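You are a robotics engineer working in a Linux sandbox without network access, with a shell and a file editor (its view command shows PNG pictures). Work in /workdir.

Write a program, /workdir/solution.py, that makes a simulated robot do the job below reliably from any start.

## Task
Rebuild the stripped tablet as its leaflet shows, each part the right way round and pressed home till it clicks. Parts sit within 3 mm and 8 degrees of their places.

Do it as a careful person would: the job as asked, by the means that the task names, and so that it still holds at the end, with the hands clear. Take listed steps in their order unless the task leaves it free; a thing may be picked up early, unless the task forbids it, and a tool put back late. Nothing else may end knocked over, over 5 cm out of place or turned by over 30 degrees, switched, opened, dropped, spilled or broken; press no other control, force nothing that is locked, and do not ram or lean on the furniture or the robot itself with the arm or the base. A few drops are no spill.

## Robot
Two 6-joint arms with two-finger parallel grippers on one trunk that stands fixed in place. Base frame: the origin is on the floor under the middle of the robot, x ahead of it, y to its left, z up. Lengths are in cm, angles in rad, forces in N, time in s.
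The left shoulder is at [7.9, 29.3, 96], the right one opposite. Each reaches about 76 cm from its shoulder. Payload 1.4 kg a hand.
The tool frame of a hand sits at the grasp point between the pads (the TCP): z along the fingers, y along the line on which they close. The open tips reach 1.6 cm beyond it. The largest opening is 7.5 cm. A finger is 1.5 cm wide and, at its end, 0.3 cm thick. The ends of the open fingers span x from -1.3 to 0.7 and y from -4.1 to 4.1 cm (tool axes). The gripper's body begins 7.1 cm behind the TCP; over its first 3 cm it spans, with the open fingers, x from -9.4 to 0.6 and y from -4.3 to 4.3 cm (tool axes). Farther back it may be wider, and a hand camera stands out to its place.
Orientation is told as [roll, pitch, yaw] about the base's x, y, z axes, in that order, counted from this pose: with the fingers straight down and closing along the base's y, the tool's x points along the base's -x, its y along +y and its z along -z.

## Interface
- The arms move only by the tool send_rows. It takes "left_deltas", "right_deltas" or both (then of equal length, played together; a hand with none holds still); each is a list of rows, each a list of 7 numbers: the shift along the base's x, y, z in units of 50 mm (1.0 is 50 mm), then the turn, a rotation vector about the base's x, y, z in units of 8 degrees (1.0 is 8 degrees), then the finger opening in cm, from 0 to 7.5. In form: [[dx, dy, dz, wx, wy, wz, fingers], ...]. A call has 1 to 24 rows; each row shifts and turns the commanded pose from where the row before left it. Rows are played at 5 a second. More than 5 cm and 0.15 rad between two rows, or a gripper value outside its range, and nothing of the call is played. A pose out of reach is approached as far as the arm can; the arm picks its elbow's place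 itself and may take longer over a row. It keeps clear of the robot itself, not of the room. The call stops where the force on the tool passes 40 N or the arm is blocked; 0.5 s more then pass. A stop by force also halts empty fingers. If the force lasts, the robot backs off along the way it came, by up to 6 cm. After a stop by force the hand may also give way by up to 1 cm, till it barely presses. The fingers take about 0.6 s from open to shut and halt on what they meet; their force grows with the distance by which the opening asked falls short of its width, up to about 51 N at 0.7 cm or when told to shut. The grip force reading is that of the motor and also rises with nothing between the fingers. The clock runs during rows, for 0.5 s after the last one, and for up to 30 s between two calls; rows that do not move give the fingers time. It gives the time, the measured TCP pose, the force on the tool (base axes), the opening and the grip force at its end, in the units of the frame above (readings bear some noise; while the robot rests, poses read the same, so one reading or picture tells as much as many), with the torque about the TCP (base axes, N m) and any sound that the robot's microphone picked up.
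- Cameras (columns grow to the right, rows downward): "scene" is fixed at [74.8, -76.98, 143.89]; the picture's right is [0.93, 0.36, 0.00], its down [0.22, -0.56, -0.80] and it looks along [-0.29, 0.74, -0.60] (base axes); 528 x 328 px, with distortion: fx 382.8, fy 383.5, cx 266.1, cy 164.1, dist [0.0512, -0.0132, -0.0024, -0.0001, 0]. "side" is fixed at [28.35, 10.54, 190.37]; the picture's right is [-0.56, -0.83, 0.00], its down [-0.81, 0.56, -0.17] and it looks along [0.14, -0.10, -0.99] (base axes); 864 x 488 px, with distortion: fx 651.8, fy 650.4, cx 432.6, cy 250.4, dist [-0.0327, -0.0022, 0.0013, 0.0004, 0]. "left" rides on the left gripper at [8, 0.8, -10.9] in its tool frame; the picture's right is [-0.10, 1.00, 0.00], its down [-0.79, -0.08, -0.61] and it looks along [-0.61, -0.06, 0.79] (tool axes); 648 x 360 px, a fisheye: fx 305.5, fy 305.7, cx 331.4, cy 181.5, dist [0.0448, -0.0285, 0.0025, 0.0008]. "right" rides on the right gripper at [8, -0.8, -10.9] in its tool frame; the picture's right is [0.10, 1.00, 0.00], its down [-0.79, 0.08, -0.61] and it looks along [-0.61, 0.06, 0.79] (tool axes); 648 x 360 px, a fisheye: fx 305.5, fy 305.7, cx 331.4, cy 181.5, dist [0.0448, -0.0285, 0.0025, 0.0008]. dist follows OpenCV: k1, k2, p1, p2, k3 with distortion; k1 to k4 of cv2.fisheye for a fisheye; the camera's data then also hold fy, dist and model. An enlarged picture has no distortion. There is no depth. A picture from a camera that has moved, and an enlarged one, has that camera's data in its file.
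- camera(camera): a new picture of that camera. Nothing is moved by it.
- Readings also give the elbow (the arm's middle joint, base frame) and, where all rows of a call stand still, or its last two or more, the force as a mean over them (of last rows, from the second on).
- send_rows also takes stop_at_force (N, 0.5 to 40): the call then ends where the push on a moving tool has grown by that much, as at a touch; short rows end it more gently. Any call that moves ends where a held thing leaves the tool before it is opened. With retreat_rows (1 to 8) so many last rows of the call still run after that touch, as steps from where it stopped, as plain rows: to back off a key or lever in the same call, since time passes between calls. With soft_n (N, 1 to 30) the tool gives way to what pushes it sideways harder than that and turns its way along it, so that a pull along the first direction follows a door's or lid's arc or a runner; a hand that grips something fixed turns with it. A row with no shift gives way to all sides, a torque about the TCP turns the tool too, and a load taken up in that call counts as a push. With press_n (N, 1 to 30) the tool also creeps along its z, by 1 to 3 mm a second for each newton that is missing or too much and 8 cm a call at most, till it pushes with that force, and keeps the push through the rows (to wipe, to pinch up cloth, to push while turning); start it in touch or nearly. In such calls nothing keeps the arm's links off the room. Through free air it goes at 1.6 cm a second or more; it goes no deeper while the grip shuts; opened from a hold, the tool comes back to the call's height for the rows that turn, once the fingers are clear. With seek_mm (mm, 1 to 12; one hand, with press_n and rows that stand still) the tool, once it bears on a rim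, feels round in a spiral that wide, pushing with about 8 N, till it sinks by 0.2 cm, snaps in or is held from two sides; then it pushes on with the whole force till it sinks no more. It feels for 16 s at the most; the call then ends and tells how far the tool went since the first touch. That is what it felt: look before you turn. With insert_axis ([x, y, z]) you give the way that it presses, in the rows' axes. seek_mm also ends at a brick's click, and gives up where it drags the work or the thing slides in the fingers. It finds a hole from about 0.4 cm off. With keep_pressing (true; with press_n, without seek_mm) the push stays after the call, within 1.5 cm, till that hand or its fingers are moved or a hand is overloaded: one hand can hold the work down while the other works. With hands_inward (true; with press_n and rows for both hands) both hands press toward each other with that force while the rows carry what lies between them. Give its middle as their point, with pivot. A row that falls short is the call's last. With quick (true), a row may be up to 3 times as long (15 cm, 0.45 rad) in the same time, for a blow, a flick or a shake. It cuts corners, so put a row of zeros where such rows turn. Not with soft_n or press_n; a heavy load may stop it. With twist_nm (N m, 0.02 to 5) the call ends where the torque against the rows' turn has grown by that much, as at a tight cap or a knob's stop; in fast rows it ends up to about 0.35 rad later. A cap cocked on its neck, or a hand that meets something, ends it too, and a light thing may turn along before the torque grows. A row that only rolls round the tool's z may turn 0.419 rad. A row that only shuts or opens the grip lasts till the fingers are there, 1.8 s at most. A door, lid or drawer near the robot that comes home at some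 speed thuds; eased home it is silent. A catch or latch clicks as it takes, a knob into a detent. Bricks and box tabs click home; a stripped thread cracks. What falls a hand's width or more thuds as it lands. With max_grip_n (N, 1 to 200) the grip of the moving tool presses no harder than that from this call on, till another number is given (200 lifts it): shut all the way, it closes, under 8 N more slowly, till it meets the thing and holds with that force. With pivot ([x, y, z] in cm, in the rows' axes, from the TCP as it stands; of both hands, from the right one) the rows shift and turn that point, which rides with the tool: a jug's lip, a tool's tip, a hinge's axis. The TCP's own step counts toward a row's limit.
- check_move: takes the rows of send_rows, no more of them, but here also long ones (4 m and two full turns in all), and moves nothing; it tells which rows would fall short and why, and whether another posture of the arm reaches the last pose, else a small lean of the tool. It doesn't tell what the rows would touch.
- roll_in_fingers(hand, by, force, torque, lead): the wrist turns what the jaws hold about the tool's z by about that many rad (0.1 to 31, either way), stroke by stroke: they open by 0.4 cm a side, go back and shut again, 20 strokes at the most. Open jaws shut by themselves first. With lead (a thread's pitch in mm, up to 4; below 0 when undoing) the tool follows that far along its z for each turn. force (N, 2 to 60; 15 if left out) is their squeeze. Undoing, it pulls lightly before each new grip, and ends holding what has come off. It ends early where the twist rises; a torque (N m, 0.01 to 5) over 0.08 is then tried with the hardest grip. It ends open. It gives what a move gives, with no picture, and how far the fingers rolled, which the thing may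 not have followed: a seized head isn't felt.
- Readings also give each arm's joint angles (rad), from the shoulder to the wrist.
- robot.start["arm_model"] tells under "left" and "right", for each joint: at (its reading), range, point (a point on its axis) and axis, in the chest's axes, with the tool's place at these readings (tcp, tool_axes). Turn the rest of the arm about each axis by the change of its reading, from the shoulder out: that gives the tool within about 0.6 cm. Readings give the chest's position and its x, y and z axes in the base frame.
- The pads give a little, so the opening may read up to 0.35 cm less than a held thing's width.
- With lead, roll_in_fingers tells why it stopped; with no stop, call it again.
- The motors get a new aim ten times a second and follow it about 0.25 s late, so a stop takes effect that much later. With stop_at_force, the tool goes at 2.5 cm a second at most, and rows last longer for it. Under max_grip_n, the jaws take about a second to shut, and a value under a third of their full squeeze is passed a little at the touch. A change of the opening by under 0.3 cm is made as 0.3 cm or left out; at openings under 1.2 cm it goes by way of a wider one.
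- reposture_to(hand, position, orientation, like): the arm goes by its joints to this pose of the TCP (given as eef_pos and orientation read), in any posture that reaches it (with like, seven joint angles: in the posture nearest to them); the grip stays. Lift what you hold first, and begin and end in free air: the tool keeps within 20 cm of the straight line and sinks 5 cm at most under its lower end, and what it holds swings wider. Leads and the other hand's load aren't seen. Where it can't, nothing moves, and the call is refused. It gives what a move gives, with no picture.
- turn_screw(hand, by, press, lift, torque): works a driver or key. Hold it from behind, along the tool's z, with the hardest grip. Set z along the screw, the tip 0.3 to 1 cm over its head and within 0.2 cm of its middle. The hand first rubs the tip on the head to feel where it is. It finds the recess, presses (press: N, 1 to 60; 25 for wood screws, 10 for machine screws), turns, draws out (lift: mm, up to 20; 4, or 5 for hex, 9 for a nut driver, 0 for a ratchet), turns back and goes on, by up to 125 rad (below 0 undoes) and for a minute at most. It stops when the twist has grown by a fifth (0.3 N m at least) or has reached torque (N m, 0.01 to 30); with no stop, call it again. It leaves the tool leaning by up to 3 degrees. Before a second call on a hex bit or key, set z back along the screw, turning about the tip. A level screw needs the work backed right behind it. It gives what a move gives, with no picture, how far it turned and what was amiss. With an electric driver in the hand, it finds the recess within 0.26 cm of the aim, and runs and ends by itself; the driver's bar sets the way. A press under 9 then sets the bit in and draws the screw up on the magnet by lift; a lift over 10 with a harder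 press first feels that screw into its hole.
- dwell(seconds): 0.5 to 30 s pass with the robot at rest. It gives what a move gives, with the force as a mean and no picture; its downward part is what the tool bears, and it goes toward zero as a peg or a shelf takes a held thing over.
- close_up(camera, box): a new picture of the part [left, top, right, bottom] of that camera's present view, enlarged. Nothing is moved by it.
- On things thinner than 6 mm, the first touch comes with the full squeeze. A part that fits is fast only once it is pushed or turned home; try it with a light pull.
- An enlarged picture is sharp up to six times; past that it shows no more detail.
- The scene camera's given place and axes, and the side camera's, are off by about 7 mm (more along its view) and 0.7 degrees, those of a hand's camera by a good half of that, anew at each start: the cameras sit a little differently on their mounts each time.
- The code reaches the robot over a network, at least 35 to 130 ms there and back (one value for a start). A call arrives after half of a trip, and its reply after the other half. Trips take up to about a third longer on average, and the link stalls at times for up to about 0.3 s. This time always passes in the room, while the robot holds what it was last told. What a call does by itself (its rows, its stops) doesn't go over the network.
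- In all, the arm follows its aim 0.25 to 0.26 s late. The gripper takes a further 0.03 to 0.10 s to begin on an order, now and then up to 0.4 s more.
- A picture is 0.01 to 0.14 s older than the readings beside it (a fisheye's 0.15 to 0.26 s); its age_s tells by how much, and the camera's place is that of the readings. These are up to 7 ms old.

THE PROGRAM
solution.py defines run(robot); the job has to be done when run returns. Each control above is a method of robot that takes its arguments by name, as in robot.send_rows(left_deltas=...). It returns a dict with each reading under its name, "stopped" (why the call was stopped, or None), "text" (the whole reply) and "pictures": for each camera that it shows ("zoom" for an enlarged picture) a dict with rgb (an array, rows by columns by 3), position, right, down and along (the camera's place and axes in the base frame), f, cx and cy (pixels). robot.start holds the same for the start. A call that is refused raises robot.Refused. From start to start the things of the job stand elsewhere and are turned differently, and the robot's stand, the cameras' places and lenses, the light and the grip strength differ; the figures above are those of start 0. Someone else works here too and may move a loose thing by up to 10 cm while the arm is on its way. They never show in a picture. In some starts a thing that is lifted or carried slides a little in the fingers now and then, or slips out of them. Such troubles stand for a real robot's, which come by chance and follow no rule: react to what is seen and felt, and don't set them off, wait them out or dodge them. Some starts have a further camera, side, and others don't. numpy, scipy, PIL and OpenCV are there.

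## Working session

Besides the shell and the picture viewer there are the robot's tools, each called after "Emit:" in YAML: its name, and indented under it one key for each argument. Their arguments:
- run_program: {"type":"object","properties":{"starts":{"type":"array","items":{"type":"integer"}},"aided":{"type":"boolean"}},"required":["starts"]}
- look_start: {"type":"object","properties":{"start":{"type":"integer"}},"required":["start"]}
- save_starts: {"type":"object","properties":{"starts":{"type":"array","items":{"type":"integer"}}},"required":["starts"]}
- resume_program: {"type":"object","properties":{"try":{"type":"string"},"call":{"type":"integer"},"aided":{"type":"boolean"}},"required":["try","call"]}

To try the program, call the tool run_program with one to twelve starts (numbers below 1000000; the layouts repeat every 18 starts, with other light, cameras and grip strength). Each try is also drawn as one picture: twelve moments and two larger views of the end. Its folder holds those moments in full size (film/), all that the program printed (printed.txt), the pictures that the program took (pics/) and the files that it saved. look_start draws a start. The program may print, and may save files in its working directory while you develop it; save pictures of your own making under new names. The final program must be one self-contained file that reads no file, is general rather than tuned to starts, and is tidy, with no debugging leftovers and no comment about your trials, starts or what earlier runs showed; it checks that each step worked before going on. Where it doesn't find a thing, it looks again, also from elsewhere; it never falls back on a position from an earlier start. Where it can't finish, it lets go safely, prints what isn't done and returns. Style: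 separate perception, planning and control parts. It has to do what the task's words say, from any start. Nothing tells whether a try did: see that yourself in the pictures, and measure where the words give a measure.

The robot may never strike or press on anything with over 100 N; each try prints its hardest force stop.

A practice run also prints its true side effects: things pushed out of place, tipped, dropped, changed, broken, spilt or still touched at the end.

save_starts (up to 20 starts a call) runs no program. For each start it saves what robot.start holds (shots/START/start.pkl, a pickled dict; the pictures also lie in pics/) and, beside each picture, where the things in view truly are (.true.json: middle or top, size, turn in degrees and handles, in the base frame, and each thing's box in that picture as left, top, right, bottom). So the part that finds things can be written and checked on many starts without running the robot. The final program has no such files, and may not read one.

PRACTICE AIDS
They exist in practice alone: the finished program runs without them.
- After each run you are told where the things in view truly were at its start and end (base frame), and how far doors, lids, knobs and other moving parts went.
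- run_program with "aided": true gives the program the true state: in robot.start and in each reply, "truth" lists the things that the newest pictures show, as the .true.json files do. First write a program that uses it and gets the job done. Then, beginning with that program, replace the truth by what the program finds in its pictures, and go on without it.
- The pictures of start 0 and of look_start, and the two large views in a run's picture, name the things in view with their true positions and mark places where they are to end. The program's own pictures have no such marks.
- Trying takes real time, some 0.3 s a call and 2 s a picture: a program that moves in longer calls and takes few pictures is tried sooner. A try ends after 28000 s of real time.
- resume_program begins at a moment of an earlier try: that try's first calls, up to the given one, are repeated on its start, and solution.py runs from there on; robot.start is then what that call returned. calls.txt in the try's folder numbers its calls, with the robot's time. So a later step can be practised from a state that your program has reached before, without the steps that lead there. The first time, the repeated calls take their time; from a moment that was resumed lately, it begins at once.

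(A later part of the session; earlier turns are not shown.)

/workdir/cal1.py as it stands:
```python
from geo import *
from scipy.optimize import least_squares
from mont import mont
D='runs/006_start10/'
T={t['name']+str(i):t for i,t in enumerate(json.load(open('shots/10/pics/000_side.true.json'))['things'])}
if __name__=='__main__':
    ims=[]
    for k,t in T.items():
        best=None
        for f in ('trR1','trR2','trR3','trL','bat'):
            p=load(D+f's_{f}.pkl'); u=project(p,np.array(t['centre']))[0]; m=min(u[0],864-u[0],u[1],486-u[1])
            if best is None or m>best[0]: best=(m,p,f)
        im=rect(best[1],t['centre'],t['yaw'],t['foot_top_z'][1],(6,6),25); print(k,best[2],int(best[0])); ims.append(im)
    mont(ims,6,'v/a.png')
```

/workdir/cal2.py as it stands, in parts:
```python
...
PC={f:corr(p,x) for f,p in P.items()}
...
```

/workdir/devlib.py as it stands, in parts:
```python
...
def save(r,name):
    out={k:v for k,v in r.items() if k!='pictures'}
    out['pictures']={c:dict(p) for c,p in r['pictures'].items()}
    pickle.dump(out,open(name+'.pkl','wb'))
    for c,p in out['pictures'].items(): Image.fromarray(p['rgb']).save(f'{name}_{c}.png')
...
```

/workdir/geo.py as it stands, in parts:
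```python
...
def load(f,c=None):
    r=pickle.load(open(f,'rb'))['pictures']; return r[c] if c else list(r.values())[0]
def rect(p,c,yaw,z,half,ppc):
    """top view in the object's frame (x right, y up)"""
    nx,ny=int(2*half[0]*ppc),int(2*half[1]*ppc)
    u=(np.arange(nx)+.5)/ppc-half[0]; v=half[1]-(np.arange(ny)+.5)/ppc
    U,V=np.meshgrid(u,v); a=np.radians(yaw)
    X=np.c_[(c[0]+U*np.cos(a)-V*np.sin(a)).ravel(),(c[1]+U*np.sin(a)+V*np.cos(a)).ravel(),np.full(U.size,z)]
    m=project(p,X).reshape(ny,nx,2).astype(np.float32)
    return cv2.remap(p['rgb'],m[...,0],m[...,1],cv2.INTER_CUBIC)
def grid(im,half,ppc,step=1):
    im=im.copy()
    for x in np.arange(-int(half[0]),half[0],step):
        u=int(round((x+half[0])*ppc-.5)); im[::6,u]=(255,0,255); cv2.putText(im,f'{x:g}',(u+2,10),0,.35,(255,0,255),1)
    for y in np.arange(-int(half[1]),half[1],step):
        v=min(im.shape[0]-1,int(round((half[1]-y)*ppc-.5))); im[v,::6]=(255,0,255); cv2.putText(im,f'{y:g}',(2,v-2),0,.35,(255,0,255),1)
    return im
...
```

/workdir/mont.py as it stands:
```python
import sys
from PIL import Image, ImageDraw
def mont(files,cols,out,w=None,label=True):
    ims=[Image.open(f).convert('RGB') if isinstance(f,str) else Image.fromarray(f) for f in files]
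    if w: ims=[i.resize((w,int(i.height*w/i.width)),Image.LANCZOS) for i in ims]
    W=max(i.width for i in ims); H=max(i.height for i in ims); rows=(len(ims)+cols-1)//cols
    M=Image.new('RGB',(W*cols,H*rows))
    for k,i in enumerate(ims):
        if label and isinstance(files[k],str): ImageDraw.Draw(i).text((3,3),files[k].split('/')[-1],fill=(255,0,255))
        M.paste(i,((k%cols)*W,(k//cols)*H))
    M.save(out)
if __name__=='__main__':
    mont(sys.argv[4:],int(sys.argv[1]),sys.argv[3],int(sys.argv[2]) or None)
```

View /workdir/v/a.png

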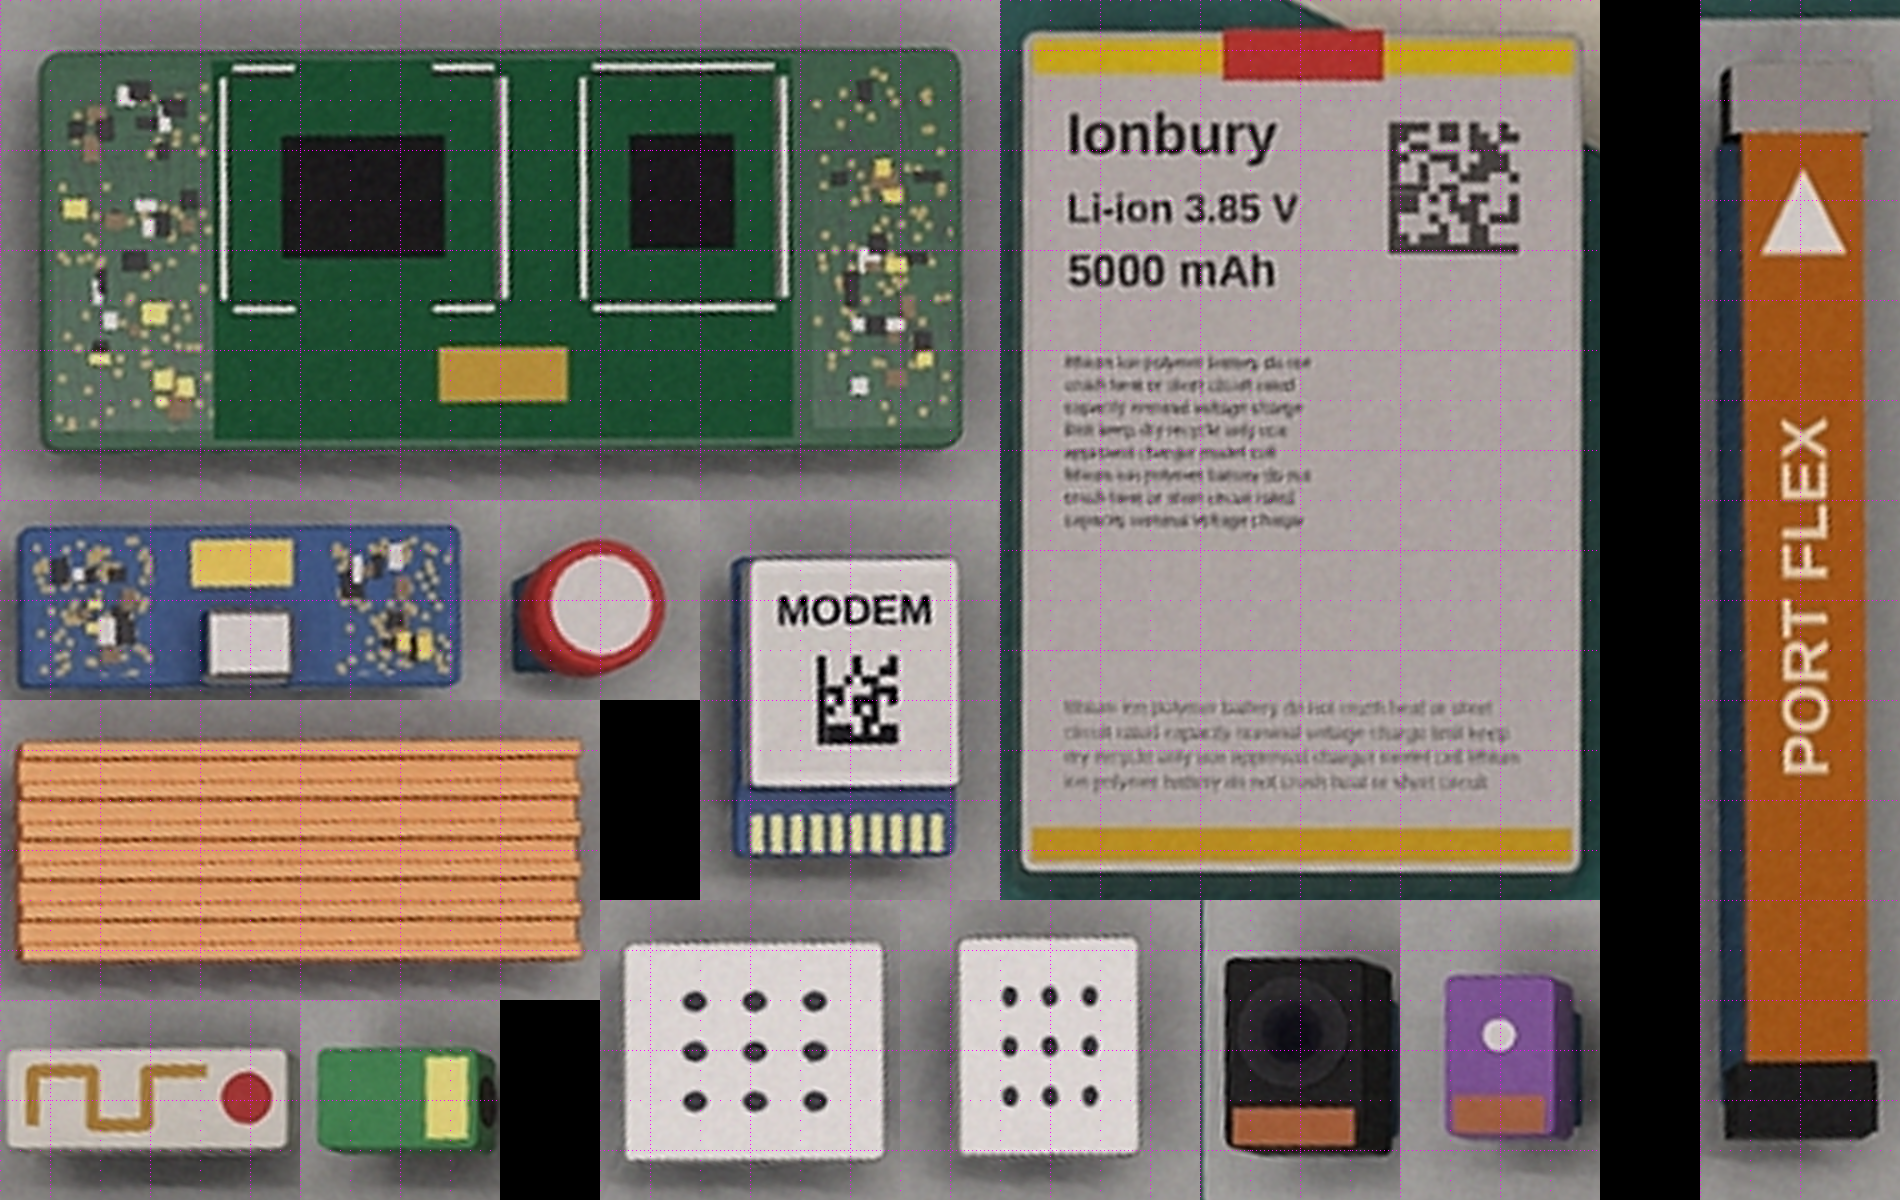

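View /workdir/v/b.png

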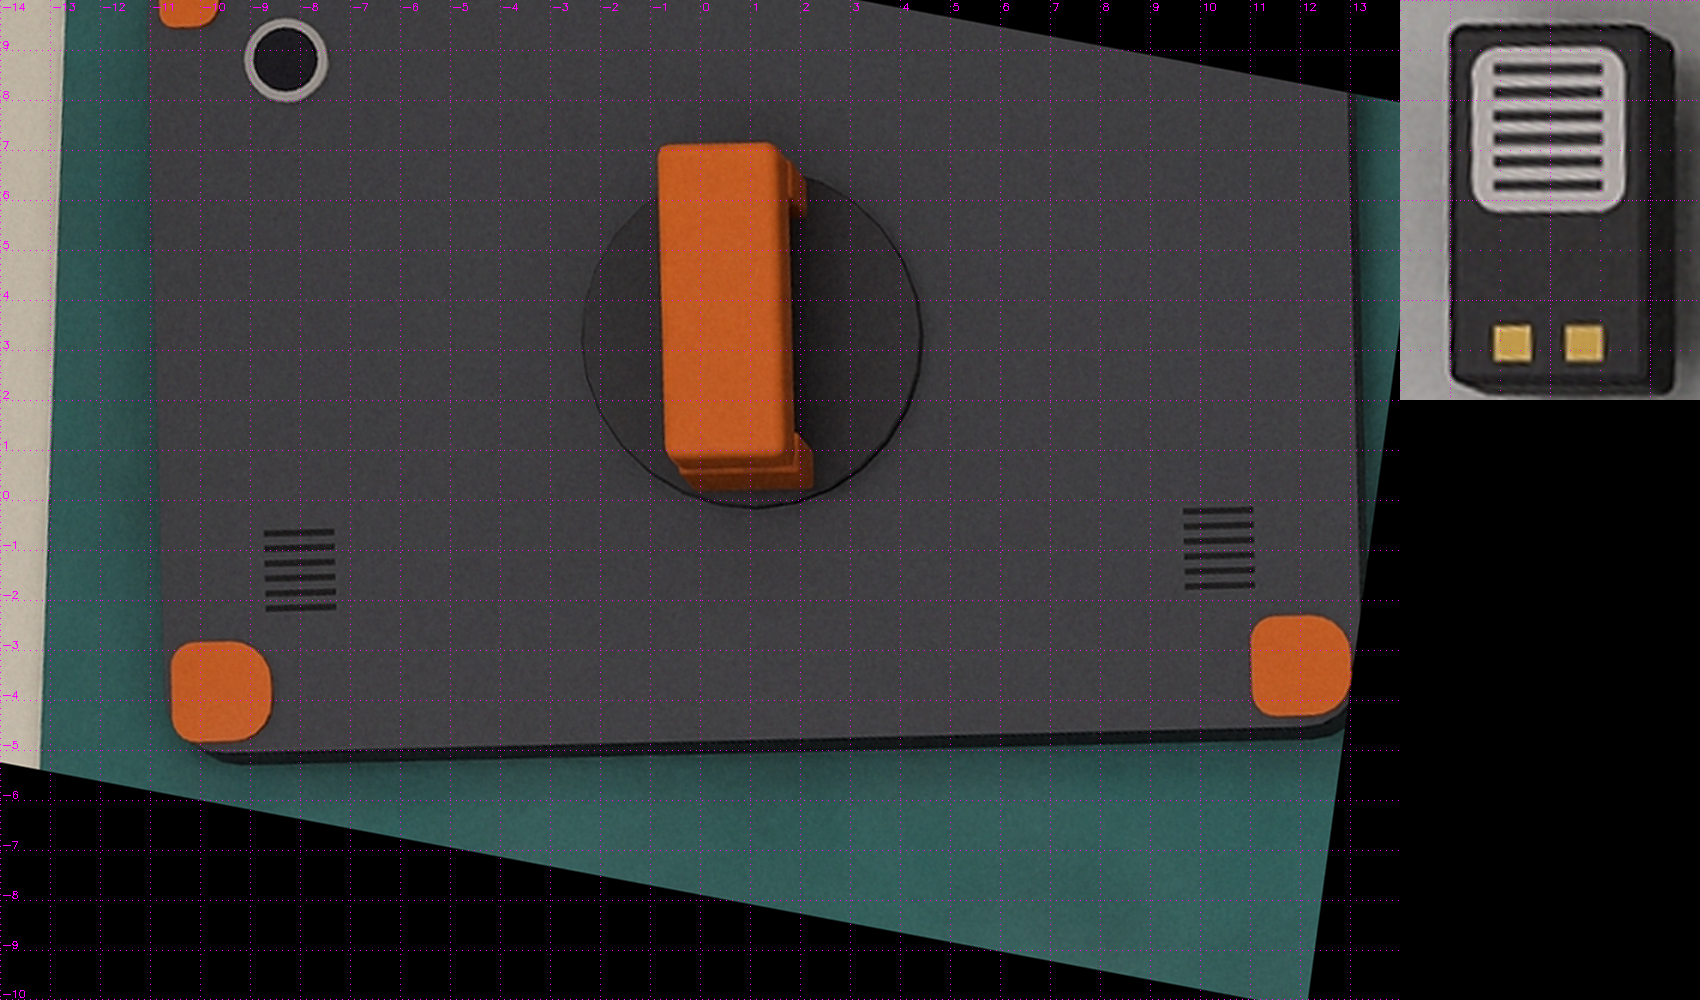

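```bash
cd /workdir; mkdir -p src
python3 - <<'EOF'
from cal2 import *
p=PC['shC']
im=rect(p,[38.5,7.9],-90,74.55,(12.5,8.5),64).astype(float)
im2=rect(PC['shR'],[38.5,7.9],-90,74.55,(12.5,8.5),64).astype(float)
im=np.where(im.sum(2,keepdims=True)<5,im2,im)
from scipy import ndimage as ni
g=ni.gaussian_filter(im,(1,1,0)); bg=np.array([172,165,161.])
d=np.linalg.norm(g-bg,axis=2)
lab,n=ni.label(ni.binary_opening(d>45,np.ones((15,15))))
for i in range(1,n+1):
    m=lab==i
    if m.sum()>200000 or m[0].any(): continue
    c=np.median(g[m],0); dd=np.linalg.norm(c-bg)
    m2=ni.binary_dilation(m,iterations=4)&(((g-bg)@(c-bg))/dd**2>.5)
    v,u=np.nonzero(m2); r=cv2.minAreaRect(np.c_[u,v].astype(np.float32))
    print('%.3f %.3f'%((u.mean()+.5)/64-12.5,8.5-(v.mean()+.5)/64),'w %.3f h %.3f'%(u.std()*12**.5/64,v.std()*12**.5/64),c.round(),round(r[2],1))
# trays
a=[rect(PC[f],[36,-26],-82,74.6,(14,19),30) for f in('trR1','trR2','trR3')]
t=a[1].copy()
for x in (a[0],a[2]): t=np.where(ni.minimum_filter(t.sum(2),7)[...,None]<5,x,t)
b=rect(PC['trL'],[26,40],-89,74.6,(14,19),30)
Image.fromarray(np.hstack([grid(t,(14,19),30),grid(b,(14,19),30)])).save('v/a.png')
EOF
```

```text
-4.396 7.551 w 0.623 h 0.196 [65. 62. 65.] 87.2
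4.229 7.545 w 0.612 h 0.215 [69. 67. 68.] 90.0
6.232 7.241 w 0.613 h 0.201 [66. 64. 65.] 90.0
-6.501 7.148 w 1.116 h 0.202 [64. 62. 65.] 88.4
-9.050 6.696 w 0.904 h 0.203 [63. 61. 63.] -0.0
-6.492 6.215 w 0.673 h 0.979 [112.  69. 135.] 0.0
-0.088 5.412 w 5.536 h 2.417 [ 61. 122.  77.] 90.0
-9.295 5.615 w 0.847 h 1.145 [46. 44. 45.] 90.0
-11.584 5.970 w 0.333 h 0.511 [138. 132. 129.] 90.0
8.418 4.241 w 0.608 h 0.200 [63. 61. 63.] 90.0
10.621 4.242 w 0.610 h 0.201 [65. 63. 64.] 90.0
-9.502 1.314 w 1.274 h 1.640 [202. 194. 191.] 90.0
-9.172 2.023 w 0.386 h 0.342 [201. 193. 190.] 90.0
-4.086 -1.192 w 3.359 h 5.044 [179. 156.  68.] 90.0
3.917 -1.193 w 3.363 h 5.045 [177. 154.  67.] 0.0
10.517 0.209 w 0.967 h 0.612 [ 59. 118.  75.] 90.0
8.317 -0.993 w 0.784 h 0.787 [167.  49.  45.] 90.0
-9.290 -4.992 w 1.203 h 2.166 [47. 45. 47.] 90.0
9.119 -4.994 w 1.200 h 2.167 [46. 44. 46.] 90.0
1.618 -5.589 w 0.313 h 0.329 [71. 69. 72.] 90.0
-0.086 -6.594 w 2.641 h 0.966 [ 57.  94. 148.] -0.0
```

View /workdir/v/a.png

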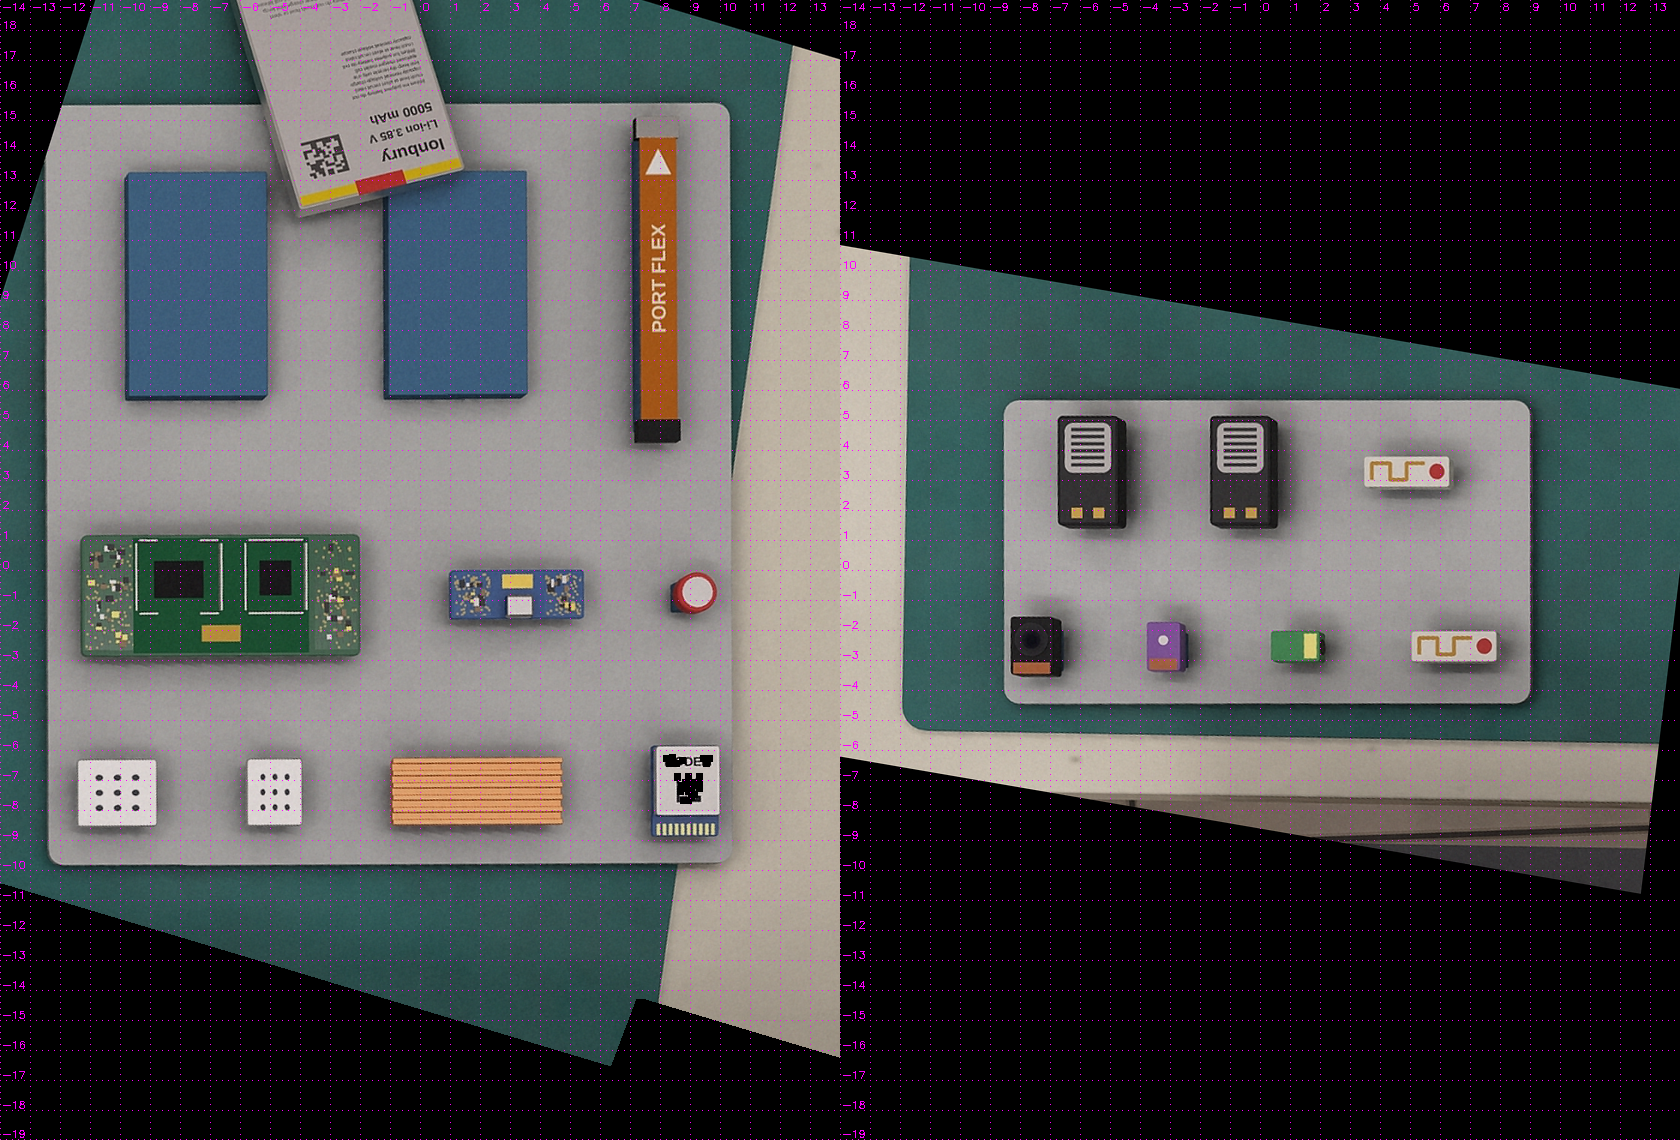

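```bash
cd /workdir; python3 - <<'EOF'
import pickle,glob,numpy as np,json
from mont import mont
ss=sorted(int(p.split('/')[1]) for p in glob.glob('shots/*/start.pkl'))
for s in ss:
    st=pickle.load(open(f'shots/{s}/start.pkl','rb')); P=st['pictures']
    T=json.load(open(f'shots/{s}/pics/000_side.true.json'))['things']; d={t['name']:t for t in T}
    g=lambda n:(d[n]['centre'],d[n]['yaw']) if n in d else None
    if s<24 or s>1000: print(s,s%18,P['scene']['position'].round(0),int(P['scene']['f']),P['side']['position'].round(0),int(P['side']['f']),P['left']['f'],P['right']['f'],g('tablet main board'),g('tablet battery'))
mont([f'shots/{s}/pics/000_scene.png' for s in range(12)],4,'v/a.png',w=440)
EOF
```

```text
0 0 [ 75. -77. 144.] 382 [ 28.  11. 190.] 651 305.5 305.5 ([55.5, -11.2, 75.6], -104.0) ([63.9, -22.6, 75.7], 30.0)
1 1 [ 73.  82. 137.] 390 [ 15.   2. 183.] 475 305.5 305.5 ([35.1, -15.2, 75.6], -90.0) ([28.5, 7.6, 74.9], -143.0)
2 2 [ 34. -83. 154.] 388 [ 15.  -1. 185.] 588 305.5 305.5 ([58.3, -27.3, 75.6], -102.0) ([44.4, -16.7, 74.5], -90.0)
3 3 [ 63. -50. 172.] 319 [ 12.  14. 188.] 620 305.5 305.5 ([41.5, -26.3, 75.6], -87.0) ([41.1, -1.8, 75.0], 21.0)
4 4 [ 12. -69. 143.] 324 [ 73. -24. 180.] 494 305.5 305.5 ([45.9, -16.8, 75.6], -90.0) ([70.9, 15.0, 74.5], -169.0)
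5 5 [ 64. -64. 159.] 315 [ 15.  24. 180.] 598 305.5 305.5 ([42.6, -27.5, 75.6], -86.0) ([56.5, -19.8, 75.2], 28.0)
6 6 [-19. -57. 194.] 434 [ 15.  20. 187.] 545 305.5 305.5 ([43.2, -22.1, 75.6], -94.0) ([45.5, 9.2, 75.1], -43.0)
7 7 [ 19.  81. 161.] 320 [ 24.  12. 187.] 557 305.5 305.5 ([47.2, -3.1, 75.6], -84.0) ([61.0, 10.9, 74.5], 147.0)
8 8 [ 22.  84. 139.] 342 [ 73.   8. 182.] 548 305.5 305.5 ([47.4, -23.1, 75.6], -117.0) ([32.1, -5.0, 74.8], -56.0)
9 9 [-15.  53. 162.] 412 [ 21.   9. 189.] 557 305.5 305.5 ([38.3, -20.9, 75.6], -95.0) ([27.7, 1.4, 74.9], -106.0)
10 10 [ 20. -75. 139.] 408 [ 11.   3. 184.] 531 305.5 305.5 ([34.0, -19.3, 75.6], -82.0) ([54.2, 4.8, 74.5], -64.0)
11 11 [ 21. -69. 162.] 433 [ 32.  19. 193.] 589 305.5 305.5 ([56.6, -19.5, 75.6], -96.0) ([73.2, -12.5, 74.8], -14.0)
12 12 [ 69. -66. 143.] 328 [  6.  12. 181.] 651 305.5 305.5 ([43.5, -16.3, 75.6], -65.0) ([38.3, 7.8, 74.9], 20.0)
13 13 [ 75. -87. 188.] 434 [ 30.  19. 187.] 449 305.5 305.5 ([46.2, -27.2, 75.6], -60.0) ([45.1, 2.6, 75.0], 54.0)
14 14 [ -2.  89. 137.] 426 [  5.  36. 177.] 561 305.5 305.5 ([43.7, -5.9, 75.6], -84.0) ([57.2, 25.4, 74.5], -51.0)
15 15 [ 63.  97. 148.] 319 [ 28.  24. 186.] 514 305.5 305.5 ([51.3, -5.1, 75.6], -85.0) ([64.1, -6.8, 75.7], 144.0)
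16 16 [  1.  88. 140.] 426 [ 11.  35. 180.] 555 305.5 305.5 ([41.1, -8.9, 75.6], -104.0) ([50.4, -13.9, 75.7], 55.0)
17 17 [ 44.  80. 140.] 331 [ 15.   5. 182.] 651 305.5 305.5 ([47.5, -29.6, 75.6], -89.0) ([47.3, -23.0, 75.4], 93.0)
18 0 [ 47. -71. 162.] 381 [ 22.  -0. 189.] 646 305.5 305.5 ([55.5, -11.2, 75.6], -104.0) ([63.9, -22.6, 75.7], 30.0)
19 1 [ 62.  82. 145.] 352 [ -0.   5. 179.] 633 305.5 305.5 ([35.1, -15.2, 75.6], -90.0) ([28.5, 7.6, 74.9], -143.0)
20 2 [ 42. -89. 148.] 393 [ 12. -15. 221.] 651 305.5 305.5 ([58.3, -27.3, 75.6], -102.0) ([44.4, -16.7, 74.5], -90.0)
21 3 [  9. -72. 147.] 373 [ 66. -20. 186.] 585 305.5 305.5 ([41.5, -26.3, 75.6], -87.0) ([41.1, -1.8, 75.0], 21.0)
22 4 [ 11.  89. 105.] 434 [ 17.   7. 181.] 556 305.5 305.5 ([45.9, -16.8, 75.6], -90.0) ([70.9, 15.0, 74.5], -169.0)
23 5 [ 79. -72. 142.] 342 [ 18. -78. 142.] 580 305.5 305.5 ([42.6, -27.5, 75.6], -86.0) ([56.5, -19.8, 75.2], 28.0)
1004 14 [ 13.  73. 163.] 378 [ 68.  29. 178.] 493 305.5 305.5 ([43.7, -5.9, 75.6], -84.0) ([57.2, 25.4, 74.5], -51.0)
1005 15 [  0.  85. 141.] 387 [ 22.   7. 191.] 649 305.5 305.5 ([51.3, -5.1, 75.6], -85.0) ([64.1, -6.8, 75.7], 144.0)
5006 2 [ 56. -97. 143.] 405 [ 15. -12. 186.] 580 305.5 305.5 ([58.3, -27.3, 75.6], -102.0) ([44.4, -16.7, 74.5], -90.0)
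77777 17 [ 28.  28. 181.] 327 [ 42. -38. 181.] 475 305.5 305.5 ([47.5, -29.6, 75.6], -89.0) ([47.3, -23.0, 75.4], 93.0)
500001 15 [ 14.  89. 149.] 388 [ 76.  -4. 182.] 492 305.5 305.5 ([51.3, -5.1, 75.6], -85.0) ([64.1, -6.8, 75.7], 144.0)
900002 2 [ 19. -95. 189.] 434 [ 11.  -1. 222.] 651 305.5 305.5 ([58.3, -27.3, 75.6], -102.0) ([44.4, -16.7, 74.5], -90.0)
```

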